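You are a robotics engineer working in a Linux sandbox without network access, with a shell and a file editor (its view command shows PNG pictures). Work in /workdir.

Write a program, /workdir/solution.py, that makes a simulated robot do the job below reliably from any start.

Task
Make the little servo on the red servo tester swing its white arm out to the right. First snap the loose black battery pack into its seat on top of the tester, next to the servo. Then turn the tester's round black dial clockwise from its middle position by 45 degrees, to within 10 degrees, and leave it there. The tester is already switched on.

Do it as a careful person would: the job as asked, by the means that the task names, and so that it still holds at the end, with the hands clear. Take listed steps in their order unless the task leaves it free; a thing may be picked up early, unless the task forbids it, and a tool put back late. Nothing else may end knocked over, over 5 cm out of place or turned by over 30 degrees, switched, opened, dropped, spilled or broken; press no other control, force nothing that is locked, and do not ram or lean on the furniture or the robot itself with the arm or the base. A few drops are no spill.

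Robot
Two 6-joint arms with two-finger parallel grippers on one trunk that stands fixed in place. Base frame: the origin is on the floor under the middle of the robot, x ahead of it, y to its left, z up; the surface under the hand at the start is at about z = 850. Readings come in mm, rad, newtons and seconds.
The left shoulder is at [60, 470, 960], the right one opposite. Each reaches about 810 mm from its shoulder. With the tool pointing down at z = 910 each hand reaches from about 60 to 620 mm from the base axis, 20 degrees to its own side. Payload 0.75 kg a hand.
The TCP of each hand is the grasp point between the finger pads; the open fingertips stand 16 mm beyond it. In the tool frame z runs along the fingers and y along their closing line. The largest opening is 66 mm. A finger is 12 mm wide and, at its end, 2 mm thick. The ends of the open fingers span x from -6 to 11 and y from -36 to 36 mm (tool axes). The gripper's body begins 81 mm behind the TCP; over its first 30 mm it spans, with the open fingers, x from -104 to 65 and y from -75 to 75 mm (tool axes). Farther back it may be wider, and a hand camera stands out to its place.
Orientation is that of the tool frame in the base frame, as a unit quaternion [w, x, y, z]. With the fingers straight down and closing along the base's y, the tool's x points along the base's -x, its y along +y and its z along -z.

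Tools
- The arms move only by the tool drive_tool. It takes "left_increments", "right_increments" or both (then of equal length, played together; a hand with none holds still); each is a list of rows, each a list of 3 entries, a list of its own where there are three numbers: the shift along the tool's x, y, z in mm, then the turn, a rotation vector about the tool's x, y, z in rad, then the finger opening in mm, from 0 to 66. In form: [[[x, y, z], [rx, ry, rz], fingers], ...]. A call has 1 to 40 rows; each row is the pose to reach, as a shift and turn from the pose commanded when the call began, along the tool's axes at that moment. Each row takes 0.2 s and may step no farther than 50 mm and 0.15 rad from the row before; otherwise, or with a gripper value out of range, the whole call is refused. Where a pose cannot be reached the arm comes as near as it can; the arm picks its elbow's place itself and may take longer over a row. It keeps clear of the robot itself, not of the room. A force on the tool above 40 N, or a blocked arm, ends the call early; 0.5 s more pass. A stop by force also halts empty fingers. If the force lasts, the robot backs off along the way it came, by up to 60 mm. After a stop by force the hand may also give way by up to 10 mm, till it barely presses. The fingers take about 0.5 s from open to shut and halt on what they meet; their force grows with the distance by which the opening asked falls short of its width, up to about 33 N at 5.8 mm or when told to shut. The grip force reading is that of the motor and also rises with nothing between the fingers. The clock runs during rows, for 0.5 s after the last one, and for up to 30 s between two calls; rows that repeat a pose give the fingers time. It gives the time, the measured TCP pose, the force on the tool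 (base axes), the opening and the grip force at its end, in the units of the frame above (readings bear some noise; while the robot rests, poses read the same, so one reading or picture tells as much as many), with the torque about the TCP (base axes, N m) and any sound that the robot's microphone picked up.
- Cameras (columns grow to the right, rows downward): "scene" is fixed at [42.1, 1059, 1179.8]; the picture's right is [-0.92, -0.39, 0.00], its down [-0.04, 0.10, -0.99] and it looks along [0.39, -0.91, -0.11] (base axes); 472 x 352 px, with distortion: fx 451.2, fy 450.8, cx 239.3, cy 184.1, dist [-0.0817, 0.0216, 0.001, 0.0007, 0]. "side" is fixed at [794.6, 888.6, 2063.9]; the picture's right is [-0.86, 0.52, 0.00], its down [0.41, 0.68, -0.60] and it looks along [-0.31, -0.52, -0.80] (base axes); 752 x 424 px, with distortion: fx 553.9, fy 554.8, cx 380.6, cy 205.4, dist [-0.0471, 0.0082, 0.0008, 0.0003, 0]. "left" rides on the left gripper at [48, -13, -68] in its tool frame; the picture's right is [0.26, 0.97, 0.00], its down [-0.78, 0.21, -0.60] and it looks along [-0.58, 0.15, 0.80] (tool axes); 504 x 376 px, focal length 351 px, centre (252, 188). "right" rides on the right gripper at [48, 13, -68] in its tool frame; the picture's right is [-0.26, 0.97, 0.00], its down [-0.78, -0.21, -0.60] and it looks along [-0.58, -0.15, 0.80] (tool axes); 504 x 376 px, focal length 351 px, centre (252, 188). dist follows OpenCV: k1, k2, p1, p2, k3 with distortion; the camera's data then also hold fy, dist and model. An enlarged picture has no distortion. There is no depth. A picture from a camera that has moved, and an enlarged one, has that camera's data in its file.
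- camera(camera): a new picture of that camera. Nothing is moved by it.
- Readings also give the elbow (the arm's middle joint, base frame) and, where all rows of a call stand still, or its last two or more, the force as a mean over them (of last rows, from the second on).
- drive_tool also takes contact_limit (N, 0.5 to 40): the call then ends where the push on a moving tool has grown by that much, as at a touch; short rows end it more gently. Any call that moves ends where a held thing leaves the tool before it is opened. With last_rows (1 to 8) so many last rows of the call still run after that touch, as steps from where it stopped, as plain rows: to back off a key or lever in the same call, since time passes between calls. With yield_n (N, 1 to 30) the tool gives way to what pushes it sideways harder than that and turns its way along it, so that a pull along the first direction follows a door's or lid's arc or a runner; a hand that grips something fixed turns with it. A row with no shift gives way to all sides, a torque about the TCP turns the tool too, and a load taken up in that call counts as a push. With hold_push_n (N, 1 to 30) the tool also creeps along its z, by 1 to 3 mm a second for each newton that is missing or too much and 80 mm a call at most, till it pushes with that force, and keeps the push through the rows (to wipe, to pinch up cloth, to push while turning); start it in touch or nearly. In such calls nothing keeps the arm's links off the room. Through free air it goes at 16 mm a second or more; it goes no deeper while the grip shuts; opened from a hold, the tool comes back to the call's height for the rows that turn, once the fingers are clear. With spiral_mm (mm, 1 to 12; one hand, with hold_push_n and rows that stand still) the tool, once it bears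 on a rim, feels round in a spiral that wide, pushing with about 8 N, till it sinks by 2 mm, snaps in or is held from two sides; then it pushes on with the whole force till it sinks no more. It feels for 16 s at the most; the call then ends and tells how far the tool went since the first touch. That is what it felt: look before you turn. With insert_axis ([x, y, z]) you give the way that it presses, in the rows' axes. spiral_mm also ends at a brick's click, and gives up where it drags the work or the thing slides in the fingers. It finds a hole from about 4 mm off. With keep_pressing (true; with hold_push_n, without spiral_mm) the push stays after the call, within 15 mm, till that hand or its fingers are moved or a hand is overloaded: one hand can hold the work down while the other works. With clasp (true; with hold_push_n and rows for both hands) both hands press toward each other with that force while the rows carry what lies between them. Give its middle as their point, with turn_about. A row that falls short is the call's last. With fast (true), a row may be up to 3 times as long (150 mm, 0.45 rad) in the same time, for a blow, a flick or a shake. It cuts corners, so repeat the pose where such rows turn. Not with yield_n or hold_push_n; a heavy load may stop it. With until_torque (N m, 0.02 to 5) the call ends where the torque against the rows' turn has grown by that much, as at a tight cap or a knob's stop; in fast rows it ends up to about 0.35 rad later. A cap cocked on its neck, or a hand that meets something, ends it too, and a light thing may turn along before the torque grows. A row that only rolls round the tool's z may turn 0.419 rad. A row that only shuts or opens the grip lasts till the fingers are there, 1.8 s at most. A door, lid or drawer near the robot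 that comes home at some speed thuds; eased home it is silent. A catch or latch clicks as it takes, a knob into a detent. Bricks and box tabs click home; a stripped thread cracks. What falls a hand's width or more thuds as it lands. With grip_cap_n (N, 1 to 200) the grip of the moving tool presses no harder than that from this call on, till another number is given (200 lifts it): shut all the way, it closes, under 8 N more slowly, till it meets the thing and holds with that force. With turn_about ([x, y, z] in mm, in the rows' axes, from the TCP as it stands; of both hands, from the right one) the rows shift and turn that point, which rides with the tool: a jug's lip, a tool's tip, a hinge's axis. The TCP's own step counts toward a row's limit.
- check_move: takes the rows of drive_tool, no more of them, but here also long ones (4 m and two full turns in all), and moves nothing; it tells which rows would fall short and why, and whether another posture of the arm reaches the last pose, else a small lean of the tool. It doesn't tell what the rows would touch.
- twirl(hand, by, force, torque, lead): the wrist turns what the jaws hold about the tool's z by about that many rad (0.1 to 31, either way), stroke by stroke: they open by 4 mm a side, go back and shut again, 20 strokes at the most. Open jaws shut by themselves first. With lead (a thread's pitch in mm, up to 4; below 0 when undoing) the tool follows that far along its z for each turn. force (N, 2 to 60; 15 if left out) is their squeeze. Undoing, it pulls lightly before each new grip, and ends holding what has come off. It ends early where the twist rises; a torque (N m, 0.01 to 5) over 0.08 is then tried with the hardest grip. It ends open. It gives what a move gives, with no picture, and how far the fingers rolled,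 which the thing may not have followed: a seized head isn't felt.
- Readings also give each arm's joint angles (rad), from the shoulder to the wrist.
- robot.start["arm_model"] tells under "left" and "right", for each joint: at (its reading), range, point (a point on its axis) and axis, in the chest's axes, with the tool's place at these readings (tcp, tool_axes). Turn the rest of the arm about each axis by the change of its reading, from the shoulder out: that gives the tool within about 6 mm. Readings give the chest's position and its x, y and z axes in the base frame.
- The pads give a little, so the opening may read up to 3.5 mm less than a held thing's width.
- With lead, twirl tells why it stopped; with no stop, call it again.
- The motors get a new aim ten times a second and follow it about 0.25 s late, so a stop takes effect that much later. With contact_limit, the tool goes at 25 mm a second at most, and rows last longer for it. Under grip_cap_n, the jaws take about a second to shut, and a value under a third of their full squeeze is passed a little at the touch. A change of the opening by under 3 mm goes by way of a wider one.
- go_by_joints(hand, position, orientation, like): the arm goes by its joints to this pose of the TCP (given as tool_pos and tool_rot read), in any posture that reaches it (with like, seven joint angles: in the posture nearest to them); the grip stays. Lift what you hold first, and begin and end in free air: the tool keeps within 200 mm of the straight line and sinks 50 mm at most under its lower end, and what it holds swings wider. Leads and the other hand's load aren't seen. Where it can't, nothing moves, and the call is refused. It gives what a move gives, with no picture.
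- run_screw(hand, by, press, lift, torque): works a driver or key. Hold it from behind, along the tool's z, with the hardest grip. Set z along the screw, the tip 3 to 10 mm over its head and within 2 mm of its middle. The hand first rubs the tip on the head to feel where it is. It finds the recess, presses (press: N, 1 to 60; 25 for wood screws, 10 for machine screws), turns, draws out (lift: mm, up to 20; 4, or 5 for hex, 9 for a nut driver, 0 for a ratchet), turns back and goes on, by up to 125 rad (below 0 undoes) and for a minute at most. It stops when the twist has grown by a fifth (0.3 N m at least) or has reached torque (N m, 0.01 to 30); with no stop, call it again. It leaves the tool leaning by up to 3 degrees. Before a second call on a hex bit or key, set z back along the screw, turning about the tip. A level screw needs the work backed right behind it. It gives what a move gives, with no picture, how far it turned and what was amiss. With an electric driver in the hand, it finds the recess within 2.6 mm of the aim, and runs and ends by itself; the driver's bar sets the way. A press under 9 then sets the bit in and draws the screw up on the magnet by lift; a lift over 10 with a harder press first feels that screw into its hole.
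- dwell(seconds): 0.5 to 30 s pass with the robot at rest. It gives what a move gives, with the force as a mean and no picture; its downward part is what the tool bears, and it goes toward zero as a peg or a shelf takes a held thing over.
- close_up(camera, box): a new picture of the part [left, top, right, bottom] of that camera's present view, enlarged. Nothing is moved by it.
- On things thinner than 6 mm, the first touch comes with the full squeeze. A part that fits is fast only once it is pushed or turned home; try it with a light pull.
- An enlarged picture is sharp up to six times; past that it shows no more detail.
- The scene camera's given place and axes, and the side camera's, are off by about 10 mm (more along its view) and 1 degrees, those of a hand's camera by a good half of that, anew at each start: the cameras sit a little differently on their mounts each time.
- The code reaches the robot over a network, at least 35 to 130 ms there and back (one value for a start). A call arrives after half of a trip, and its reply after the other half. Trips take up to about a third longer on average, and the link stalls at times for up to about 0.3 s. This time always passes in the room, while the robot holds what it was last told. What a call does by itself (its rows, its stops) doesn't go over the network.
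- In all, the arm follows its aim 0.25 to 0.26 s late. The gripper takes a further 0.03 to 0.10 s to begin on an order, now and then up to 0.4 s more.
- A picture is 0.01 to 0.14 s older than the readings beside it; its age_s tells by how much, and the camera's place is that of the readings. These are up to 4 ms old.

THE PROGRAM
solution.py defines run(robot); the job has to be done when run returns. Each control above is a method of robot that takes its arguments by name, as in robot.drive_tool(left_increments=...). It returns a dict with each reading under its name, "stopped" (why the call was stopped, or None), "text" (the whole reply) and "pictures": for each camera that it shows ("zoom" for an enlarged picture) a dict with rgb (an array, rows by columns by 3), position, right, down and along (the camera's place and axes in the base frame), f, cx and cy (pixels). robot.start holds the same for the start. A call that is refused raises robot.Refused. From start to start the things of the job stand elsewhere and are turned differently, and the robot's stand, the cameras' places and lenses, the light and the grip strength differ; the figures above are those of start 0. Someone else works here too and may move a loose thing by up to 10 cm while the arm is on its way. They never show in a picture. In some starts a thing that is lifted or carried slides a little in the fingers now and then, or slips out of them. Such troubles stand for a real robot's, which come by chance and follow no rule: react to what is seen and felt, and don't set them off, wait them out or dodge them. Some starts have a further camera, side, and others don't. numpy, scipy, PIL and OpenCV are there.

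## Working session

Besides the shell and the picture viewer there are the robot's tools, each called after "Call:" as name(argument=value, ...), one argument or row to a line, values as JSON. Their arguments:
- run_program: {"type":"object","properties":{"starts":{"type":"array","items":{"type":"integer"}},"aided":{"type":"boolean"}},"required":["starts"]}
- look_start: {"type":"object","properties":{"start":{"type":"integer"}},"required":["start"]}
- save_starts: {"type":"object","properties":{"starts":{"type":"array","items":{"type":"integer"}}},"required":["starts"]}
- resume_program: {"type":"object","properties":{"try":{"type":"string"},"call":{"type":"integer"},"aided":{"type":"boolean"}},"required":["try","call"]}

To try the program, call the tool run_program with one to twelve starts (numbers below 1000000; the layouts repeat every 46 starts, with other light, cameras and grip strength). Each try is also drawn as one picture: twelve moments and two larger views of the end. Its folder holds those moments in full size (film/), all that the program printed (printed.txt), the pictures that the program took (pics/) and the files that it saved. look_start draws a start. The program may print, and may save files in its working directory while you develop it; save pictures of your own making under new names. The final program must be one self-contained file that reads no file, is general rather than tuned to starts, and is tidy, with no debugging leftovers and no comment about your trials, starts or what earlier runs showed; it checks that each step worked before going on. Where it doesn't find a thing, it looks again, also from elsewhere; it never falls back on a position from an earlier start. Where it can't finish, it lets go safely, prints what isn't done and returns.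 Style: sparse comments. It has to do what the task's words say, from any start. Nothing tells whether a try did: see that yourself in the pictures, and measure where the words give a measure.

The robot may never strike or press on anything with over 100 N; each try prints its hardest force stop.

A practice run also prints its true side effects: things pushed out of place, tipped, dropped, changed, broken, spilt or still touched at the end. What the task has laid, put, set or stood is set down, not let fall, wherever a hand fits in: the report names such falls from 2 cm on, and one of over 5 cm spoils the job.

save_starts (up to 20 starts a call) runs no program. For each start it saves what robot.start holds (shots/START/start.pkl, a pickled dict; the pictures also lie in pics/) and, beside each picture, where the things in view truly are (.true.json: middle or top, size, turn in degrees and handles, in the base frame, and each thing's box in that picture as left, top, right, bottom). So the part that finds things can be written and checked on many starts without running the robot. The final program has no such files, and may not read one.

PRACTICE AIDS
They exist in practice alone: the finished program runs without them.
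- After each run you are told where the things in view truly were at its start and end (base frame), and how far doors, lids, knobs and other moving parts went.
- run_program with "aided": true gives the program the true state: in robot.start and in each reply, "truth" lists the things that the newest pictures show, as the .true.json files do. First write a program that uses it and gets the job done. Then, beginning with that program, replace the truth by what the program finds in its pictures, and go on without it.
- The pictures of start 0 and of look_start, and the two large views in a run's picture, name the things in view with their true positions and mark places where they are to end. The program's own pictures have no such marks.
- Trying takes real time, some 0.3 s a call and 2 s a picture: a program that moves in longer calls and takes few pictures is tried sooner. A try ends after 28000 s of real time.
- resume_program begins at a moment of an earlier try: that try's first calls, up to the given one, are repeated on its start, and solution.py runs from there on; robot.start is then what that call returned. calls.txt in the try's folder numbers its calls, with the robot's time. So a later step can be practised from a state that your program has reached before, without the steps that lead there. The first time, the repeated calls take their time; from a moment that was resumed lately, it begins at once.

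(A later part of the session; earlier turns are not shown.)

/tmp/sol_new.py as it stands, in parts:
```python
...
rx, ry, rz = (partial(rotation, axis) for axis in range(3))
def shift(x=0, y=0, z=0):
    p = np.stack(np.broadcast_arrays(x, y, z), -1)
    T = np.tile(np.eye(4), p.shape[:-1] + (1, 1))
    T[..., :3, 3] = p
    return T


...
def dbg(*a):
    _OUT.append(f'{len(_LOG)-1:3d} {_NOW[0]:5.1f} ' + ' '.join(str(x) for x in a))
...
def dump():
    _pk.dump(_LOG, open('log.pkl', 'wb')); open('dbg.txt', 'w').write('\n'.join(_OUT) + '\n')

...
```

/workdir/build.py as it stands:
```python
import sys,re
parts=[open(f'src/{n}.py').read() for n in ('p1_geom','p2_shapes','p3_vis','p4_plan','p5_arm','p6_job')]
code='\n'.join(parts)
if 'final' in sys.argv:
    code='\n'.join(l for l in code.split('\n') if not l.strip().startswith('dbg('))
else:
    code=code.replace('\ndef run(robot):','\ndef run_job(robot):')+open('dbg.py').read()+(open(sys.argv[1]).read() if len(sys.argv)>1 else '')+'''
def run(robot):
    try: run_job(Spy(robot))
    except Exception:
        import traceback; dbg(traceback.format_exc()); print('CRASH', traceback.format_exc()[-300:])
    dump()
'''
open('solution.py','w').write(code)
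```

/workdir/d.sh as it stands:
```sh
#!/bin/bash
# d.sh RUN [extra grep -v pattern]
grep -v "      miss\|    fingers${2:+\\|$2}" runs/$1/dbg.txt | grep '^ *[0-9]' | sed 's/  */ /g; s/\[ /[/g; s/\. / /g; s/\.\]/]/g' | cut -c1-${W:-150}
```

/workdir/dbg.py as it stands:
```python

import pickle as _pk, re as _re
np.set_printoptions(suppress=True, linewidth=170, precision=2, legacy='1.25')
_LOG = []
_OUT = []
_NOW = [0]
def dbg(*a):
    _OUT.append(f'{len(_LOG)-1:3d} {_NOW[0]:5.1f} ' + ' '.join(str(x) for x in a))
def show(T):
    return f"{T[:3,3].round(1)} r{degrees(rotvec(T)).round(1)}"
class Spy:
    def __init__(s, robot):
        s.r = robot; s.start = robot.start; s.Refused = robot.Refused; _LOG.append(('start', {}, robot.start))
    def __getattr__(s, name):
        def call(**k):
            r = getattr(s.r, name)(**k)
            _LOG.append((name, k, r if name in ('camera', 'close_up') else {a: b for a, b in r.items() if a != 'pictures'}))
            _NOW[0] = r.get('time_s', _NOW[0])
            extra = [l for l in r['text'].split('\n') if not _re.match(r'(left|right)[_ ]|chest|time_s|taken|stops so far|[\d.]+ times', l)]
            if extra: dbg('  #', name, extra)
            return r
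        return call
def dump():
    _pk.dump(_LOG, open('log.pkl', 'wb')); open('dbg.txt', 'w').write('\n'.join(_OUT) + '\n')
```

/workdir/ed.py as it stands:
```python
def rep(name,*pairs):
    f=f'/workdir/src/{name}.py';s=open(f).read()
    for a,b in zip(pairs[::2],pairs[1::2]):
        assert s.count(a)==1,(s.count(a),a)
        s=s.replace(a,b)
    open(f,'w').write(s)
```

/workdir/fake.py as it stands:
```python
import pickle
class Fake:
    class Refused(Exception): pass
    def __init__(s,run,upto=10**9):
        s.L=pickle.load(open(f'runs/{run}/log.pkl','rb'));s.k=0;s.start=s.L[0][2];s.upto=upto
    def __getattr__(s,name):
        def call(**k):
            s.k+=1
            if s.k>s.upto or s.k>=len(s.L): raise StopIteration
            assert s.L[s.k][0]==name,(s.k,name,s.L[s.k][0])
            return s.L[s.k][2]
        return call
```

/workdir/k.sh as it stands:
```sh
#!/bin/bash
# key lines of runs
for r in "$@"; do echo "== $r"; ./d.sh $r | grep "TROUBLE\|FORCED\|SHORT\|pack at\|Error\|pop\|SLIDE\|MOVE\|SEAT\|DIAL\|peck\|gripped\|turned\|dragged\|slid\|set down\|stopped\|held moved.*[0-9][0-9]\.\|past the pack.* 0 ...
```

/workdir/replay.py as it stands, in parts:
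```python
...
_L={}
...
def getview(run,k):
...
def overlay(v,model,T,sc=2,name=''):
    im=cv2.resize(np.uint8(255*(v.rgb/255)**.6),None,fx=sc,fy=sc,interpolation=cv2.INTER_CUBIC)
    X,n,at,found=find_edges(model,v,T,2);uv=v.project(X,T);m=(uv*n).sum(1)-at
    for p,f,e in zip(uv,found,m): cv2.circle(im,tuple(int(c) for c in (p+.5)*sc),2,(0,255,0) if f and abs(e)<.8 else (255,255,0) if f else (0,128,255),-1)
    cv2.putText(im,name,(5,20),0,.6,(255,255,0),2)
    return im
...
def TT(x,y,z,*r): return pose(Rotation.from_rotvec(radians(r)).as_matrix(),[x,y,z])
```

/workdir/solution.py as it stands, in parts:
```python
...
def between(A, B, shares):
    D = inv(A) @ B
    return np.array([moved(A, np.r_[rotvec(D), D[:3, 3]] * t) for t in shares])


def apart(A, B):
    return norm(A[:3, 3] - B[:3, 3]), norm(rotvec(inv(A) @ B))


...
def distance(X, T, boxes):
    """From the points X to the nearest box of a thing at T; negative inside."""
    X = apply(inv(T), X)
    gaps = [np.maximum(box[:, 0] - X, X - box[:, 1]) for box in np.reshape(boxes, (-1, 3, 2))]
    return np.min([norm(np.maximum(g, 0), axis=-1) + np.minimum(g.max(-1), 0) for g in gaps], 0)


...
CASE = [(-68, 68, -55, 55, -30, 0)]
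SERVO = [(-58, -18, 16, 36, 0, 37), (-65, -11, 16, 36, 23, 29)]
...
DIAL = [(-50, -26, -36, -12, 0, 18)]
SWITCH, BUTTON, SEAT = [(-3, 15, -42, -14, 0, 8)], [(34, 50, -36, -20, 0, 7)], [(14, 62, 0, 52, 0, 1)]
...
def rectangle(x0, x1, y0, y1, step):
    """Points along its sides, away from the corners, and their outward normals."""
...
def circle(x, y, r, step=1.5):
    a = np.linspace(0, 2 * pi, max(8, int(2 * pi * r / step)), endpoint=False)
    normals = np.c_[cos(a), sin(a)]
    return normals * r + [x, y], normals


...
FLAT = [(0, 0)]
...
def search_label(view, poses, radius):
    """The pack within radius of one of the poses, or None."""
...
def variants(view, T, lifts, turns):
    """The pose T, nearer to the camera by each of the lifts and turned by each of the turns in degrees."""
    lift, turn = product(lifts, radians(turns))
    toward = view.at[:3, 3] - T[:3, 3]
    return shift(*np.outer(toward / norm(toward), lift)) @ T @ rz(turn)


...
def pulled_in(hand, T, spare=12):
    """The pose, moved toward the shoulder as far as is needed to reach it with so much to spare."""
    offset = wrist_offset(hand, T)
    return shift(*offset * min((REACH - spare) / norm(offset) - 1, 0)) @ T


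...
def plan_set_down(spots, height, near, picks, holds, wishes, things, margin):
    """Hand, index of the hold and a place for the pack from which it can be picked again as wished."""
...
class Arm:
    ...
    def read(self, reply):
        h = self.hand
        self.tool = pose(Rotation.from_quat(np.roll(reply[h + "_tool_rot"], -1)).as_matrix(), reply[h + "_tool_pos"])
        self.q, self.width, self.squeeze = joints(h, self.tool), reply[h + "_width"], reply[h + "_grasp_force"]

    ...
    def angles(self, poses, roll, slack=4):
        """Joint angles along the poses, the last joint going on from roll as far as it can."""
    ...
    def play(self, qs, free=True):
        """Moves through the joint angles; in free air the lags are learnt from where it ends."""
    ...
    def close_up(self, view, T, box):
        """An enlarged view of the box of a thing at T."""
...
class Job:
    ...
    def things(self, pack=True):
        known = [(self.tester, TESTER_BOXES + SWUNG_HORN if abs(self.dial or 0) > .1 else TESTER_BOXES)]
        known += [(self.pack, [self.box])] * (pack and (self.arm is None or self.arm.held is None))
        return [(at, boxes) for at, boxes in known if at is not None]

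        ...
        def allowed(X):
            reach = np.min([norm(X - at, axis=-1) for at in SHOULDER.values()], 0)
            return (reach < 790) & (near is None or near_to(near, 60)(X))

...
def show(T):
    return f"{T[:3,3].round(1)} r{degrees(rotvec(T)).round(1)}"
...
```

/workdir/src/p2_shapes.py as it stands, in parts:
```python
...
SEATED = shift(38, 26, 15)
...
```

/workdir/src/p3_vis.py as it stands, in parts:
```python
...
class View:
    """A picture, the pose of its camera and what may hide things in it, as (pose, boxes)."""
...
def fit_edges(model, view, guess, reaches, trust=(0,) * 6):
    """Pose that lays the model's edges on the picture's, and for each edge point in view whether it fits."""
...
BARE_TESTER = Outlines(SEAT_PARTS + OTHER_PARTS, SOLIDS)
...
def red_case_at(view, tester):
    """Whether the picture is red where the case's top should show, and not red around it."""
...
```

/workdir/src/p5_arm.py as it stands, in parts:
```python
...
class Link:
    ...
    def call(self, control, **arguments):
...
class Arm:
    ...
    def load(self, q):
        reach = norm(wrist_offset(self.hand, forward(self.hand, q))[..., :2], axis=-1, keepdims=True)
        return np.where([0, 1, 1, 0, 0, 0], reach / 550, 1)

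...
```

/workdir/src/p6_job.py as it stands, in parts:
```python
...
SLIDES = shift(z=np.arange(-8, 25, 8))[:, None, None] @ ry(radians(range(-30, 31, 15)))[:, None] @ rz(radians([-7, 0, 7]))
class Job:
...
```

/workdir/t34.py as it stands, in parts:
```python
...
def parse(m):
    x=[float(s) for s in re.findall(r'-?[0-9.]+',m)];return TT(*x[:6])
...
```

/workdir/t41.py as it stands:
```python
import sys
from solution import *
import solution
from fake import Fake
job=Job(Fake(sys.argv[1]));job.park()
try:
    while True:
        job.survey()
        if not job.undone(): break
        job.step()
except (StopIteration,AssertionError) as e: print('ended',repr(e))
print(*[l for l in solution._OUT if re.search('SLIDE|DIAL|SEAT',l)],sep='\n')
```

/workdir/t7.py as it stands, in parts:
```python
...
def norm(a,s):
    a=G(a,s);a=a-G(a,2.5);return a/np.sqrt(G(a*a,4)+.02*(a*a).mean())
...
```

```bash
cd /workdir && ./k.sh 029_start245 029_start150 029_start185 029_start158 | sed "s/'stopped in row \([0-9]*\) ([a-z]* hand)/stop/g"; grep -B4 "TROUBLE" runs/029_start245/dbg.txt | cut -c1-140
```

```text
== 029_start245
11 pack at [455.9 -257.3 865 ] r[0 0 -87.5] up|11 SLIDE ('right', 35) [12.8 48.3 0 ]|19 gripped servo 19.9 19.2|20 slid [-3 6.8 -1.7]|25 dragged [8.5 40.3 0 ]|30 pack at [446.2 -254.3 865 ] r[0 0 -86.4] up|30 MOVE PACK right 7 [380 -120 865] r[0 0 0] False|37 gripped 47.6 33.0 off [-0.4 0.8 1.8]|43 set down [-1.5 1.4 0.9]|52 pack at [382.5 -129.6 865 ] r[0 0 -1.3] up|52 SEAT ('left', 43) 1.9|69 gripped 43.6 33.3 off [0.6 -1.7 0.3]|77 peck [0 0] [-1.4 0.6 7.6] r[0.2 0.2 -0 ] -> [-1.3 1.2 0.4] r[0.9 0.5 0.3] True|85 DIAL ('right', 3, 34) -45|95 gripped dial 23.7 10.0 off [2.3 1.6 -0.5]|96 turned -29 -> 29.0|104 DIAL ('right', 2, 34) -15|112 gripped dial 23.2 9.9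 off [2 0.9 -1 ]|113 turned -17 -> 46.3|121 SLIDE ('left', 757) [-7.8 -40.4 0 ]|130 gripped servo 65.6 0.1|131 slid [-3.9 2.6 0.4]|135 TROUBLE Trouble('the tester is not where it was')|
== 029_start150
11 pack at [450.2 -247.3 865 ] r[0 0 -88.1] up|11 SLIDE ('right', 35) [-4.1 56.4 0 ]|19 gripped servo 19.8 16.1|20 slid [-0.9 7.7 -4.6]|25 dragged [-6.6 46.7 0 ]|30 pack at [455.2 -250 865 ] r[0 0 -89.9] up|30 MOVE PACK right 7 [340 -160 865] r[0 0 0] False|37 gripped 47.3 27.0 off [-0.6 0.1 1.7]|43 set down [-1.9 3.3 2.3]|52 pack at [341.8 -164.2 865 ] r[0 0 -0.4] up|52 SEAT ('left', 43) 3.0|69 gripped 43.4 26.7 off [1.1 -0.3 0.8]|72 stop: the held thing left the tool; the commanded pose is now the measured one']|73 TROUBLE Trouble('the pack slipped out of the fingers')|84 pack at [340.8 -159.3 865 ] r[0 0 -14] up|84 MOVE PACK right 7 [340 -160 865] r[0 0 0] False|91 gripped 47.8 27.0 off [2 -0.4 -0 ]|97 set down [-1.6 1 2.6]|106 pack at [339.1 -160.4 865 ] r[0 0 -0.6] up|106 SEAT ('left', 43) 2.9|123 gripped 43.2 27.1 off [0.3 -1.5 0.2]|130 stop|133 'heard: snap', stop|134 # go_by_joints ['stopped (left hand)|134 peck [0 0] [-0.5 0.8 2.9] r[0.3 -0.1 0.3] -> [-0.4 1.3 1 ] r[0.7 0.1 0.8] True|137 stop|141 stop|143 stop|145 stop|146 TROUBLE OutOfReach(stop|150 DIAL ('right', 5, 70) -45|160 gripped dial 23.4 10.2 off [2.6 -0.3 0.2]|161 turned -34 -> 33.6|169 DIAL ('right', 1, 33) -10|177 gripped dial 23.5 10.2 off [1.7 -0.8 0.7]|178 turned -11 -> 46.5|186 SLIDE ('right', 35) [-3.4 -47 0 ]|193 gripped servo 20.2 16.1|194 slid [0.1 -10.5 0.8]|199 dragged [0.3 11.8 0 ]|
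== 029_start185
16 pack at [505.1 44.5 865 ] r[0 0 -86.5] up|16 SLIDE ('left', 150) [-64.8 -17.4 0 ]|23 gripped servo 49.2 15.2|24 slid [7.8 3.7 -4.5]|28 dragged [-62.1 -7.5 0 ]|33 pack at [501.8 44.9 865 ] r[0 0 -86.7] up|33 SLIDE ('left', 34) [-17.5 -4.6 0 ]|40 gripped servo 19.7 20.2|41 slid [3.9 1.4 0 ]|46 dragged [-73.3 -20.7 0 ]|51 pack at [502 45.1 865 ] r[0 0 -86.7] up|51 SEAT ('left', 8) 1.7|66 gripped 47.7 33.1 off [-0.4 1.1 -0.1]|70 stop|76 peck [0 0] [-0 1.2 2.2] r[0.3 0.3 0.3] -> [-0.7 0.7 1.7] r[0.6 0.6 0 ] True|84 DIAL ('left', 9, 116) -48|92 gripped dial 23.4 9.3 off [-1.2 -0.2 2.8]|93 turned -46 -> 46.4|101 SLIDE ('left', 151) [74.2 -17.1 -0 ]|108 gripped servo 55.0 18.1|109 slid [-10.8 -1.1 3.6]|113 dragged [-2.4 -0.4 0 ]|
== 029_start158
11 pack at [449.1 -150.4 865 ] r[0 0 -89.4] up|11 MOVE PACK right 18 [460 -160 865] r[0 0 30] False|18 gripped 43.7 26.4 off [-0.5 1.2 -0.2]|25 set down [-3.1 -2.4 2.4]|34 pack at [458.5 -166.2 865 ] r[0 0 30.8] up|34 SEAT ('right', 41) 1.1|48 gripped 43.4 27.2 off [-1 -0.4 -1.9]|56 peck [0 0] [0.9 0.5 2.5] r[-0 0 0.1] -> [0.9 1.4 -0.6] r[0.5 -0.3 -0.1] True|64 SLIDE ('right', 91) [-0.2 56.6 0 ]|72 gripped servo 56.8 16.3|73 slid [0.8 -0.9 0.2]|77 dragged [1.5 56.7 -0 ]|81 DIAL ('right', 4, 667) -45|89 gripped dial 23.2 10.7 off [0.5 1.2 -0.1]|90 turned -29 -> 28.7|98 DIAL ('right', 3, 655) -16|106 gripped dial 23.6 10.3 off [0.3 -0.2 0.1]|107 turned -17 -> 46.4|115 SLIDE ('right', 83) [23.2 -51.8 0 ]|122 gripped servo 57.6 16.2|123 slid [-1.2 2.1 0.8]|127 dragged [-1.4 3.8 -0 ]|
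135 299.2     tester [625.7 -60.5 878.9] r[ 1.4 -0.2 68. ] 0.59 27
135 299.2     label [595.1 -10.4 886.1] r[ 0.7  2.3 67.5] 0
135 299.2     label [604.2  -7.6 873.6] r[ 0.5  2.4 57.5] 0
135 299.2     label [603.   -9.7 873.7] r[ 0.7  2.3 67.5] 0
135 299.2 TROUBLE Trouble('the tester is not where it was')
```

```bash
cd /workdir && python3 - <<'E'
from ed import rep
rep('p3_vis','''fits.mean() > least and fits.sum() > 30''','''fits.mean() > least and fits.sum() > 20''')
E
cat > exp_moved.py <<'E'

_done = set()
def _once(n):
    if n in _done: return False
    _done.add(n); dbg('FORCED', n); return True
_rng = np.random.default_rng()
def _jolt(T, lo, hi, a0=0, a1=2 * pi):
    a, r = _rng.uniform(a0, a1), _rng.uniform(lo, hi)
    dbg('FORCED by', round(r), round(degrees(a)))
    return T @ shift(r * cos(a), r * sin(a)) @ rz(_rng.uniform(-.3, .3))
_pick, _home, _dial = Job.pick, Job.press_home, Job.turn_dial
def pick(self, hand, costs):
    if _once('pack'): self.pack = _jolt(self.pack, 40, 90)
    return _pick(self, hand, costs)
def press_home(self, tester):
    if _once('seat'):
        D = inv(tester) @ _jolt(tester, 25, 60, -1.2, 1.2)
        tester, self.tester = tester @ D, self.tester @ D
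    return _home(self, tester)
def turn_dial(self):
    if _once('dial'):
        self.tester = _jolt(self.tester, 30, 70); self.pack = self.tester @ SEATED
    return _dial(self)
Job.pick, Job.press_home, Job.turn_dial = pick, press_home, turn_dial
E
python3 build.py exp_moved.py && python3 -c "import solution"
```

```text
(no output)
```

Call:
run_program(
  starts=[48,51,53,56],
)

```text
start 48: the program ran to its end; ended at 304 s after 123 calls; force stops 0; side effects: none; picture: runs/030_start48/film.png
truly, at the start (base frame, mm): servo tester middle [634.0, 147.0, 884.0], turned -139.0 degrees; servo angle dial middle [647.0, 190.0, 889.0], turned to -0.0 degrees (shut -90.0, open 90.0); battery pack middle [450.0, 0.0, 865.0], turned -90.0 degrees; jumper wire middle [506.0, 278.0, 852.0], turned 50.0 degrees; practice board middle [570.0, 340.0, 858.0], turned -86.0 degrees; jumper wire middle [528.0, 402.0, 852.0], turned -55.0 degrees; sweep button middle [584.0, 141.0, 883.0], slid to -0.0 (shut 0.0, open 3.0); servo tester switch middle [611.0, 164.0, 882.0], turned to 12.0 degrees (shut -12.0, open 12.0); flux brush middle [538.0, 475.0, 866.0], turned -32.0 degrees; jumper wire middle [569.0, 429.0, 852.0], turned -15.0 degrees; alcohol dispenser dish middle [550.0, 550.0, 950.0], slid to -0.0 (shut 0.0, open 7.0); three-way terminal block middle [628.0, 365.0, 857.0], turned -62.0 degrees; servo horn middle [677.0, 140.0, 921.0], turned to -0.0 degrees (shut -92.0, open 92.0); alcohol dispenser middle [550.0, 550.0, 894.0], turned -90.0 degrees
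truly, at the end (base frame, mm): servo tester middle [633.0, 147.0, 884.0], turned -139.0 degrees; servo angle dial middle [646.0, 190.0, 889.0], turned to 45.7 degrees (shut -90.0, open 90.0); alcohol dispenser dish middle [550.0, 550.0, 950.0], slid to -0.0 (shut 0.0, open 7.0); flux brush middle [538.0, 475.0, 866.0], turned -32.0 degrees; alcohol dispenser middle [550.0, 550.0, 894.0], turned -90.0 degrees; jumper wire middle [506.0, 278.0, 852.0], turned 50.0 degrees; jumper wire middle [569.0, 429.0, 852.0], turned -15.0 degrees; practice board middle [570.0, 340.0, 858.0], turned -86.0 degrees; printed block middle [555.0, 672.0, 863.0], turned -66.0 degrees; three-way terminal block middle [628.0, 365.0, 857.0], turned -62.0 degrees
truly, parts that move: servo angle dial turns from -90 (shut) to 90 (open) degrees: -0 at the start, -0.1 to 45.8 on the way, 45.7 at the end; sweep button slides from 0 (shut) to 3 (open) mm: -0 at the start, -0 to -0 on the way, -0 at the end; servo tester switch turns from -12 (shut) to 12 (open) degrees: 12 at the start, 12 to 12 on the way, 12 at the end; alcohol dispenser dish slides from 0 (shut) to 7 (open) mm: -0 at the start, -0 to -0 on the way, -0 at the end; servo horn turns from -92 (shut) to 92 (open) degrees: -0 at the start, -0 to 45.7 on the way, 45.7 at the end; gears drawer slides from 0 (shut) to 118 (open) mm: 0 at the start, 0 to 0 on the way, 0 at the end; terminals drawer slides from 0 (shut) to 118 (open) mm: 0 at the start, 0 to 0 on the way, 0 at the end; bottom-row far-left drawer slides from 0 (shut) to 118 (open) mm: 0 at the start, 0 to 0 on the way, 0 at the end
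Setback: the left hand finds no grip within reach
Setback: the tester is not where it was
Done.

start 51: the program ran to its end; ended at 487 s after 188 calls; force stops 0; side effects: none; picture: runs/030_start51/film.png
truly, at the start (base frame, mm): servo tester middle [512.0, -30.0, 884.0], turned -20.0 degrees; servo angle dial middle [468.0, -40.0, 889.0], turned to -0.0 degrees (shut -90.0, open 90.0); battery pack middle [450.0, -200.0, 865.0], turned -90.0 degrees; servo horn middle [497.0, 11.0, 921.0], turned to -0.0 degrees (shut -92.0, open 92.0); servo tester switch middle [508.0, -58.0, 882.0], turned to 12.0 degrees (shut -12.0, open 12.0); jumper wire middle [506.0, 78.0, 852.0], turned 50.0 degrees; sweep button middle [542.0, -71.0, 883.0], slid to -0.0 (shut 0.0, open 3.0); jumper wire middle [528.0, 202.0, 852.0], turned -55.0 degrees; practice board middle [570.0, 140.0, 858.0], turned -86.0 degrees; flux brush middle [538.0, 275.0, 866.0], turned -32.0 degrees; jumper wire middle [569.0, 229.0, 852.0], turned -15.0 degrees; alcohol dispenser dish middle [550.0, 350.0, 950.0], slid to -0.0 (shut 0.0, open 7.0); three-way terminal block middle [628.0, 165.0, 857.0], turned -62.0 degrees; alcohol dispenser middle [550.0, 350.0, 894.0], turned -90.0 degrees
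truly, at the end (base frame, mm): servo tester middle [511.0, -30.0, 884.0], turned -21.0 degrees; servo angle dial middle [467.0, -38.0, 889.0], turned to 44.4 degrees (shut -90.0, open 90.0); alcohol dispenser dish middle [550.0, 350.0, 950.0], slid to -0.0 (shut 0.0, open 7.0); alcohol dispenser middle [550.0, 350.0, 894.0], turned -90.0 degrees; vise crank middle [540.0, 583.0, 886.0], turned to 0.0 degrees (shut 0.0, open 3960.0); printed block middle [555.0, 472.0, 863.0], turned -66.0 degrees; flux brush middle [538.0, 275.0, 866.0], turned -32.0 degrees; vise jaw middle [630.0, 585.0, 885.0], slid to 0.0 (shut 0.0, open 44.0)
truly, parts that move: servo angle dial turns from -90 (shut) to 90 (open) degrees: -0 at the start, -0.4 to 45.1 on the way, 44.4 at the end; servo horn turns from -92 (shut) to 92 (open) degrees: -0 at the start, -0 to 44.8 on the way, 44.8 at the end; servo tester switch turns from -12 (shut) to 12 (open) degrees: 12 at the start, 12 to 12 on the way, 12 at the end; sweep button slides from 0 (shut) to 3 (open) mm: -0 at the start, -0 to -0 on the way, -0 at the end; alcohol dispenser dish slides from 0 (shut) to 7 (open) mm: -0 at the start, -0 to -0 on the way, -0 at the end; vise crank turns from 0 (shut) to 3960 (open) degrees: 0 at the start, 0 to 0 on the way, 0 at the end; vise jaw slides from 0 (shut) to 44 (open) mm: 0 at the start, 0 to 0 on the way, 0 at the end
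Setback: something has been moved
Setback: the tester is not where it was
Setback: the tester is not where it was
Setback: the pack slipped out of the fingers
Done.

start 53: the program ran to its end; ended at 327 s after 164 calls; force stops 0; side effects: none; picture: runs/030_start53/film.png
truly, at the start (base frame, mm): servo tester middle [561.0, 7.0, 884.0], turned -116.0 degrees; servo angle dial middle [556.0, 52.0, 889.0], turned to -0.0 degrees (shut -90.0, open 90.0); battery pack middle [450.0, -150.0, 865.0], turned -90.0 degrees; sweep button middle [517.0, -18.0, 883.0], slid to -0.0 (shut 0.0, open 3.0); jumper wire middle [506.0, 128.0, 852.0], turned 50.0 degrees; servo tester switch middle [533.0, 14.0, 882.0], turned to 12.0 degrees (shut -12.0, open 12.0); servo horn middle [603.0, 17.0, 921.0], turned to -0.0 degrees (shut -92.0, open 92.0); jumper wire middle [529.0, 251.0, 852.0], turned -55.0 degrees; practice board middle [570.0, 190.0, 858.0], turned -86.0 degrees; flux brush middle [538.0, 325.0, 866.0], turned -32.0 degrees; alcohol dispenser dish middle [550.0, 400.0, 950.0], slid to -0.0 (shut 0.0, open 7.0); jumper wire middle [569.0, 279.0, 852.0], turned -15.0 degrees
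truly, at the end (base frame, mm): servo tester middle [561.0, 5.0, 884.0], turned -118.0 degrees; servo angle dial middle [557.0, 50.0, 889.0], turned to 46.4 degrees (shut -90.0, open 90.0); alcohol dispenser dish middle [550.0, 400.0, 950.0], slid to -0.0 (shut 0.0, open 7.0); alcohol dispenser middle [550.0, 400.0, 894.0], turned -90.0 degrees; flux brush middle [538.0, 325.0, 866.0], turned -32.0 degrees; vise crank middle [540.0, 633.0, 886.0], turned to 0.0 degrees (shut 0.0, open 3960.0); jumper wire middle [529.0, 251.0, 852.0], turned -55.0 degrees; jumper wire middle [569.0, 279.0, 852.0], turned -15.0 degrees
truly, parts that move: servo angle dial turns from -90 (shut) to 90 (open) degrees: -0 at the start, -0 to 46.4 on the way, 46.4 at the end; sweep button slides from 0 (shut) to 3 (open) mm: -0 at the start, -0 to -0 on the way, -0 at the end; servo tester switch turns from -12 (shut) to 12 (open) degrees: 12 at the start, 12 to 12 on the way, 12 at the end; servo horn turns from -92 (shut) to 92 (open) degrees: -0 at the start, -0 to 45.9 on the way, 45.9 at the end; alcohol dispenser dish slides from 0 (shut) to 7 (open) mm: -0 at the start, -0 to -0 on the way, -0 at the end; vise crank turns from 0 (shut) to 3960 (open) degrees: 0 at the start, 0 to 0 on the way, 0 at the end; relays drawer slides from 0 (shut) to 118 (open) mm: 0 at the start, 0 to 0 on the way, 0 at the end; fifth-lowest-row far-left drawer slides from 0 (shut) to 118 (open) mm: 0 at the start, 0 to 0 on the way, 0 at the end
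Setback: the tester is not where it was
Done.

start 56: the program ran to its end; ended at 322 s after 157 calls; force stops 1, the hardest at 40 N; side effects: none; picture: runs/030_start56/film.png
truly, at the start (base frame, mm): servo tester middle [637.0, 134.0, 884.0], turned 154.0 degrees; servo angle dial middle [682.0, 139.0, 889.0], turned to -0.0 degrees (shut -90.0, open 90.0); battery pack middle [500.0, -50.0, 865.0], turned -90.0 degrees; jumper wire middle [556.0, 228.0, 852.0], turned 50.0 degrees; sweep button middle [612.0, 177.0, 883.0], slid to -0.0 (shut 0.0, open 3.0); servo horn middle [647.0, 91.0, 921.0], turned to -0.0 degrees (shut -92.0, open 92.0); servo tester switch middle [644.0, 162.0, 882.0], turned to 12.0 degrees (shut -12.0, open 12.0); practice board middle [620.0, 290.0, 858.0], turned -86.0 degrees; jumper wire middle [579.0, 351.0, 852.0], turned -55.0 degrees; flux brush middle [588.0, 425.0, 866.0], turned -32.0 degrees; jumper wire middle [619.0, 379.0, 852.0], turned -15.0 degrees
truly, at the end (base frame, mm): servo tester middle [636.0, 136.0, 884.0], turned 155.0 degrees; servo angle dial middle [680.0, 141.0, 889.0], turned to 45.1 degrees (shut -90.0, open 90.0); alcohol dispenser dish middle [600.0, 500.0, 950.0], slid to -0.0 (shut 0.0, open 7.0); alcohol dispenser middle [600.0, 500.0, 894.0], turned -90.0 degrees; flux brush middle [588.0, 425.0, 866.0], turned -32.0 degrees; jumper wire middle [579.0, 351.0, 852.0], turned -55.0 degrees; jumper wire middle [619.0, 379.0, 852.0], turned -15.0 degrees
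truly, parts that move: servo angle dial turns from -90 (shut) to 90 (open) degrees: -0 at the start, -0 to 45.5 on the way, 45.1 at the end; sweep button slides from 0 (shut) to 3 (open) mm: -0 at the start, -0 to -0 on the way, -0 at the end; servo horn turns from -92 (shut) to 92 (open) degrees: -0 at the start, -0 to 45.2 on the way, 45.2 at the end; servo tester switch turns from -12 (shut) to 12 (open) degrees: 12 at the start, 12 to 12 on the way, 12 at the end; alcohol dispenser dish slides from 0 (shut) to 7 (open) mm: -0 at the start, -0 to -0 on the way, -0 at the end
Setback: the pack is not where it was
Setback: the tester is not where it was
Setback: the dial is out of reach
Done.
```

```bash
cd /workdir && cp -r src old/src_030 && ./k.sh 030_start51 | cut -c1-1500; python3 build.py final && wc solution.py && grep -n "dbg\|show(\|print(" solution.py; awk 'length>120 {print FILENAME": "FNR": "length}' solution.py; python3 -m pyflakes solution.py 2>&1 | head; python3 - <<'E'
import ast,re,collections
src=open('/workdir/solution.py').read();t=ast.parse(src)
names=collections.Counter(re.findall(r'[A-Za-z_]\w*',src))
for n in ast.walk(t):
    if isinstance(n,(ast.FunctionDef,ast.ClassDef)) and names[n.name]<2: print('unused',n.name)
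    if isinstance(n,ast.Name) and isinstance(n.ctx,ast.Store) and names[n.id]<2: print('unused',n.id)
    if isinstance(n,ast.Attribute) and isinstance(n.ctx,ast.Store) and names[n.attr]<2: print('unused',n.attr)
for f in ast.walk(t):
    if isinstance(f,ast.FunctionDef):
        st={n.id for n in ast.walk(f) if isinstance(n,ast.Name) and isinstance(n.ctx,ast.Store)}|{a.arg for a in f.args.args}
        ld={n.id for n in ast.walk(f) if isinstance(n,ast.Name) and isinstance(n.ctx,ast.Load)}
        if u:=st-ld-{'_'}: print(f.name,u)
E
```

```text
== 030_start51
11 pack at [455.1 -203.9 865 ] r[0 0 -85.3] up|11 SEAT ('right', 21) 1.7|18 FORCED pack|18 FORCED by 59 122|21 TROUBLE Trouble('something has been moved')|29 pack at [454.8 -201.9 865 ] r[0 0 -84.8] up|29 SEAT ('right', 21) 1.7|44 gripped 43.1 32.8 off [-0.2 0.5 -0 ]|46 FORCED seat|46 FORCED by 36 33|50 past the pack [0.1 -0.1 -0 ] r[-0 0 -0] 0.02 2|50 TROUBLE Trouble('the tester is not where it was')|55 set down [0.1 -0.4 -0.3]|67 pack at [455.3 -189.7 865 ] r[0 0 -83.2] up|67 SEAT ('right', 21) 1.7|83 gripped 43.2 33.1 off [-0.6 0.9 -0.1]|89 past the pack [2.2 -0.3 -0 ] r[0 -0 0.1] 0.25 22|89 TROUBLE Trouble('the tester is not where it was')|94 set down [-1.5 -0.7 -0.4]|106 pack at [454.7 -188.9 865 ] r[0 0 -82.2] up|106 SEAT ('right', 21) 1.8|122 gripped 43.1 33.1 off [0.5 -0 -0.6]|125 'stopped in row 9 (right hand): the held thing left the tool; the commanded pose is now the measured one']|126 TROUBLE Trouble('the pack slipped out of the fingers')|135 pack at [485 -168.7 865 ] r[0 0 -86] up|135 SEAT ('right', 21) 1.5|151 gripped 43.2 33.2 off [-0.2 1.7 0.4]|160 peck [0 0] [0 -0.3 3.6] r[-0.3 0.3 -0.2] -> [-1.4 -0.5 0.7] r[-0.6 0.9 -0.6] True|168 FORCED dial|168 FORCED by 43 102|168 DIAL ('right', 8, 140) -45|177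 gripped dial 23.7 9.9 off [3.7 -2.6 -1.7]|178 turned -47 -> 46.2|
 1528  9613 74732 solution.py
1526:        print("Not done:", "; ".join(job.undone()), *[f"({trouble})" for trouble in setbacks[-1:]])
1528:        print("Done.")
solution.py: 366: 122
solution.py: 367: 126
solution.py: 368: 129
solution.py: 421: 121
solution.py: 745: 124
solution.py: 890: 121
solution.py: 1047: 122
solution.py: 1150: 125
solution.py: 1192: 122
solution.py: 1324: 123
solution.py: 1455: 130
python3.13: No module named pyflakes
unused run
unused peck
look_at {'cost'}
press_home {'peck'}
```

```bash
cd /workdir && for r in 48 51 53 56; do grep -A12 "FORCED seat" runs/030_start$r/dbg.txt | grep "FORCED by\|past the\|TROUBLE" | head -3 | cut -c10-100; done; grep -H "past the pack" runs/02[1-9]*/dbg.txt runs/030*/dbg.txt | awk '{m=$(NF-1);n=$NF; if (m<0.5) print substr($1,6,12), m, n}' | sort -k2 -n | tr '\n' ';'; cat > t43.py <<'E'
exec(open('replay.py').read())
import re
l=[l for l in open('runs/030_start51/dbg.txt') if '     tester [' in l and int(l[:3])<80][-1]
T=TT(*[float(s) for s in re.findall(r'-?[0-9.]+',l.split('tester')[1])][:6])
v,_=getview('030_start51',89)
cv2.imwrite('v/a.png',overlay(v,BARE_TESTER,T,1.6)[...,::-1])
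E
sed -i 's/fx=sc,fy=sc/fx=sc,fy=sc/' replay.py; python3 t43.py
```

```text
 FORCED by 53 63
    past the pack [-0.  0.  0.] r[-0. -0.  0.] 0.0 0
 TROUBLE Trouble('the tester is not where it was')
 FORCED by 36 33
    past the pack [ 0.1 -0.1 -0. ] r[-0.  0. -0.] 0.02 2
 TROUBLE Trouble('the tester is not where it was')
 FORCED by 26 -2
    past the pack [ 0.1  1.2 -0. ] r[ 0.  -0.  -0.2] 0.43 15
    past the pack [ 0.   1.5 -0. ] r[ 0.  -0.  -0.3] 0.48 16
 FORCED by 57 -33
    past the pack [-0.2  0.1 -0. ] r[0. 0. 0.] 0.06 3
 TROUBLE Trouble('the tester is not where it was')
021_start16/ 0 0;021_start16/ 0 0;021_start16/ 0.0 0;021_start16/ 0.0 0;021_start16/ 0.0 0;022_start16/ 0.0 0;022_start16/ 0.0 0;026_start108 0.0 0;030_start48/ 0.0 0;030_start53/ 0.0 0;030_start51/ 0.02 2;021_start16/ 0.06 1;030_start56/ 0.06 3;021_start16/ 0.09 2;022_start16/ 0.15 2;021_start16/ 0.2 2;022_start16/ 0.22 2;030_start51/ 0.25 22;023_start30/ 0.32 6;023_start30/ 0.32 6;025_start96/ 0.34 21;027_start139 0.39 27;024_start66/ 0.4 4;029_start158 0.41 26;029_start245 0.42 17;030_start53/ 0.43 15;023_start25/ 0.47 48;030_start53/ 0.48 16;
```

View /workdir/v/a.png

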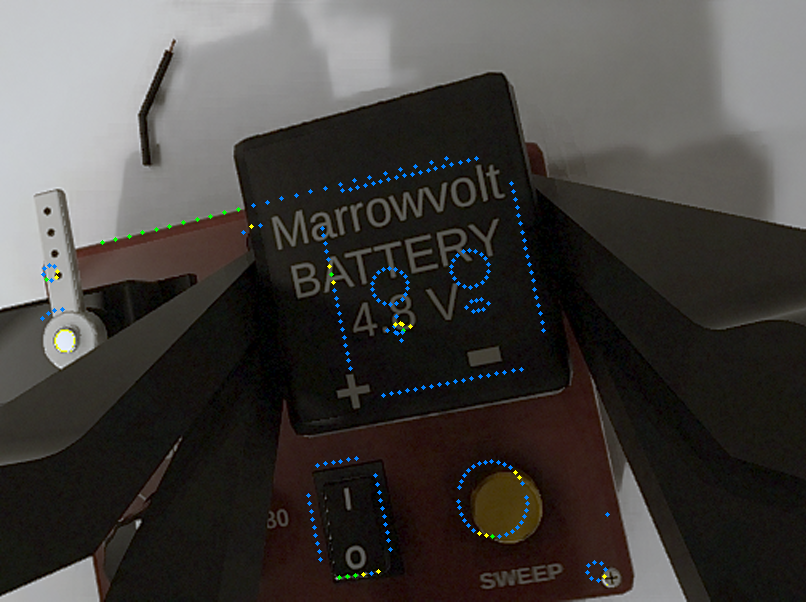

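```bash
cd /workdir && cat > t44.py <<'E'
exec(open('replay.py').read())
import re,os
P=lambda s:TT(*[float(x) for x in re.findall(r'-?[0-9.]+',s)][:6])
if not os.path.exists('past.pkl'):
    D=[]
    for f in sorted(glob.glob('runs/0[23]*/dbg.txt')):
        if f[5:8]<'023': continue
        run=f[5:-8];T=B=None;forced=False;first=True
        for l in open(f):
            if '     tester [' in l: T=P(l.split('tester')[1]);first=True;forced=False
            if 'FORCED seat' in l: forced=True
            if '     label [' in l: B=P(l.split('label')[1])
            if 'past the pack' in l and first and not forced:
                v,_=getview(run,int(l[:3]));v.blockers.append((B,[(-23,23,-25,25,-16,16)]));first=False
                D.append((run,int(l[:3]),{'rgb':np.uint8(v.rgb.clip(0,255)),'f':v.focal,'cx':v.centre[0]+.5,'cy':v.centre[1]+.5},v.at,v.blockers,T))
        _L.clear()
    pickle.dump(D,open('past.pkl','wb'))
D=pickle.load(open('past.pkl','rb'));print(len(D))
rng=np.random.default_rng(0);trust=(1e6,1e6,2e4,3,3,100)
def fit(v,T,starts,reaches):
    return max((fit_edges(BARE_TESTER,v,T@shift(*o),reaches,trust) for o in starts),key=lambda f:f[1].sum())
for name,starts,reaches in (('old',[(0,0)],(9,6,4,2,2)),('wide',[(0,0)],(16,12,9,6,4,2,2)),('multi',[(0,0),(4,0),(-4,0),(0,4),(0,-4)],(9,6,4,2,2))):
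    out=[];M=[];bad=[];red=0
    for run,k,p,at,bl,T in D:
        v=View(p,at,bl);S,f=fit(v,T,starts,reaches);j=(inv(T@SEATED)@S@SEATED)[:2,3]
        if f.mean()<.42 or norm(j)>3: out.append(f'{run[1:3]}_{run[9:]}:{f.mean():.2f}/{f.sum()}@{j[0]:.0f},{j[1]:.0f}')
        M.append(f.mean());red+=not red_case_at(v,T)
        for _ in range(3):
            a,r=rng.uniform(0,7),rng.uniform(15,60);U=T@shift(r*cos(a),r*sin(a))
            S,f=fit(v,U,starts,reaches);bad.append((f.mean(),len(f),red_case_at(v,U)))
    bad=np.array(bad)
    print(name,np.mean(M).round(2),'red false',red,*out)
    print('  moved: fit>.4',(bad[:,0]>.4).sum(),'& red ok',((bad[:,0]>.4)&(bad[:,2]>0)).sum(),'undetected',(((bad[:,0]>.2)|(bad[:,1]<=25))&(bad[:,2]>0)).sum(),'of',len(bad))
E
python3 t44.py
```

```text
51
old 0.62 red false 8 25_96:0.34/21@1,0 26_108:0.00/0@0,0 30_51:0.26/24@2,-0
  moved: fit>.4 0 & red ok 0 undetected 3 of 153
wide 0.61 red false 8 24_66:0.00/0@0,0 25_96:0.34/21@1,0 26_108:0.00/0@0,0 30_51:0.27/24@2,-1
  moved: fit>.4 0 & red ok 0 undetected 9 of 153
multi 0.62 red false 8 23_30:0.53/10@-4,0 25_96:0.34/21@1,0 26_108:0.00/0@0,0 30_51:0.42/37@4,-2
  moved: fit>.4 1 & red ok 0 undetected 8 of 153
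```

```bash
cd /workdir && python3 - <<'E'
from ed import rep
rep('p3_vis','''def seat_is_bare(view, tester):
''','''def refit_tester(view, tester):
    """The tester's pose, checked against the little that shows past the held pack; None where it has gone."""
    guesses = tester @ shift([0, 4, -4, 0, 0], [0, 0, 0, 4, -4])
    T, fits = max((fit_edges(BARE_TESTER, view, T, (9, 6, 4, 2, 2), (1e6, 1e6, 2e4, 3, 3, 100)) for T in guesses),
                  key=lambda fit: fit[1].sum())
    dbg("   past the pack", show(inv(tester @ SEATED) @ T @ SEATED), round(fits.mean(), 2), fits.sum())
    if fits.mean() > .4:
        return T if fits.sum() > 20 and apart(T @ SEATED, tester @ SEATED)[0] > 2.5 else tester
    return tester if (fits.mean() > .25 or len(fits) <= 25) and red_case_at(view, tester) else None


def seat_is_bare(view, tester):
''','''SEAT_PARTS = [("dark", rectangle(14, 62, 0, 52, 2), FLAT, 99), ("light", rectangle(45.3, 50.7, 15.7, 18.3, 1.2), FLAT, 3),
              ("light", rectangle(25, 31, 14.7, 16.05, 2.2), FLAT, 2), ("yellow", circle(28, 26, 4.45), [(0, 0), (.5, 0)], 3),
              ("light", rectangle(27.3, 28.7, 12.4, 18.4, 2.2), FLAT, 2), ("yellow", circle(48, 26, 4.45), [(0, 0), (.5, 0)], 3)]
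''','''SEAT_PARTS = [("dark", rectangle(14, 62, 0, 52, 2), FLAT, 99),
              ("light", rectangle(45.3, 50.7, 15.7, 18.3, 1.2), FLAT, 3),
              ("light", rectangle(25, 31, 14.7, 16.05, 2.2), FLAT, 2),
              ("light", rectangle(27.3, 28.7, 12.4, 18.4, 2.2), FLAT, 2),
              *[("yellow", circle(x, 26, 4.45), [(0, 0), (.5, 0)], 3) for x in (28, 48)]]
''','''    top = X[(distance(X - [0, 0, 10], here, CASE) < -5) & (distance(X, here, SEAT + SERVO + DIAL + SWITCH + BUTTON) > 5)]
''','''    parts = SEAT + SERVO + DIAL + SWITCH + BUTTON
    top = X[(distance(X - [0, 0, 10], here, CASE) < -5) & (distance(X, here, parts) > 5)]
''')
rep('p4_plan','''    return np.maximum(norm(move[..., :2, 3], axis=-1) / 41, abs(np.arctan2(move[..., 1, 0], move[..., 0, 0])) / radians(25))
''','''    turn = np.arctan2(move[..., 1, 0], move[..., 0, 0])
    return np.maximum(norm(move[..., :2, 3], axis=-1) / 41, abs(turn) / radians(25))
''')
rep('p5_arm','''        self.play(self.angles(between(self.tool, goal, shares), self.q[5]), free)
''','''        self.follow(between(self.tool, goal, shares), free)

    def follow(self, poses, free):
        self.play(self.angles(poses, self.q[5]), free)
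''')
rep('p6_job','''            seen, fits = fit_edges(BARE_TESTER, view, tester, (9, 6, 4, 2, 2), (1e6, 1e6, 2e4, 3, 3, 100))
            dbg("   past the pack", show(inv(tester @ SEATED) @ seen @ SEATED), round(fits.mean(), 2), fits.sum())
            if fits.mean() > .4:
                tester = seen if apart(seen @ SEATED, tester @ SEATED)[0] > 2.5 else tester
            elif fits.mean() < .25 and len(fits) > 25 or not red_case_at(view, tester):
                raise''','''            if (tester := refit_tester(view, tester)) is None:
                raise''','for peck in range(10):','for _ in range(10):',
'''        arm.play(arm.angles([pulled_in(hand, T, 1) for T in shift(z=-1) @ axis @ rz(turns) @ inv(axis) @ start], arm.q[5]), False)
''','''        arm.follow([pulled_in(hand, T, 1) for T in shift(z=-1) @ axis @ rz(turns) @ inv(axis) @ start], free=False)
''','''            if plan := plan_set_down(spots, box[5], self.pack, picks, holds, wishes, self.things(False), self.margin + 15):
                break
''','''            plan = plan_set_down(spots, box[5], self.pack, picks, holds, wishes, self.things(False), self.margin + 15)
            if plan:
                break
''','''            return allowed(X) & free & (distance(X, self.tester @ SEATED, [(0,) * 6]) > 30 * seat_is_bare(view, self.tester))
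''','''            off_seat = distance(X, self.tester @ SEATED, [(0,) * 6]) > 30 * seat_is_bare(view, self.tester)
            return allowed(X) & free & off_seat
''','''        T = search_label(self.arm.close_up(view, seat, (-30, 30, -30, 30, 0, 15)), variants(view, seat, (-8, 0, 8), 0), 8)
''','''        zoom = self.arm.close_up(view, seat, (-30, 30, -30, 30, 0, 15))
        T = search_label(zoom, variants(view, seat, (-8, 0, 8), 0), 8)
''')
E
python3 build.py final; awk 'length>120 {print FILENAME": "FNR": "$0}' solution.py
```

```text
solution.py: 904:                 "go_by_joints", hand=self.hand, position=self.aim[:3, 3].tolist(), like=np.insert(self.q, 2, 0).tolist(),
solution.py: 1064: SLIDES = shift(z=np.arange(-8, 25, 8))[:, None, None] @ ry(radians(range(-30, 31, 15)))[:, None] @ rz(radians([-7, 0, 7]))
```

```bash
cd /workdir && python3 - <<'E'
from ed import rep
rep('p5_arm','''        with suppress(Trouble):
            self.read(self.link.call(
                "go_by_joints", hand=self.hand, position=self.aim[:3, 3].tolist(), like=np.insert(self.q, 2, 0).tolist(),
                orientation=np.roll(Rotation.from_matrix(self.aim[:3, :3]).as_quat(), 1).tolist()))
''','''        orientation = np.roll(Rotation.from_matrix(self.aim[:3, :3]).as_quat(), 1)
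        with suppress(Trouble):
            self.read(self.link.call("go_by_joints", hand=self.hand, position=self.aim[:3, 3].tolist(),
                                     orientation=orientation.tolist(), like=np.insert(self.q, 2, 0).tolist()))
''')
rep('p6_job','''SLIDES = shift(z=np.arange(-8, 25, 8))[:, None, None] @ ry(radians(range(-30, 31, 15)))[:, None] @ rz(radians([-7, 0, 7]))
''','''SLIPS = shift(z=range(-8, 25, 8))[:, None, None] @ ry(radians(range(-30, 31, 15)))[:, None] @ rz(radians([-7, 0, 7]))
''','arm.tool @ SLIDES @ arm.held','arm.tool @ SLIPS @ arm.held')
E
python3 build.py && python3 t41.py 025_start93 && python3 t41.py 026_start110
```

```text
 -1   0.0 SLIDE ('left', 59) [-58.7 -23.6   0. ] r[ 0. -0. 28.]
 -1   0.0 SLIDE ('left', 35) [-11.5   4.4   0. ] r[-0.  -0.  -0.3]
 -1   0.0 SEAT ('left', 8) 1.8
 -1   0.0 DIAL ('left', 8, 104) -45
 -1   0.0 SLIDE ('left', 151) [ 73.4 -18.2   0. ] r[  0.   -0.  -28.2]
 -1   0.0 SEAT ('right', 29) 0.1
 -1   0.0 DIAL ('left', 2, 395) -45
 -1   0.0 DIAL ('left', 2, 395) -20
```

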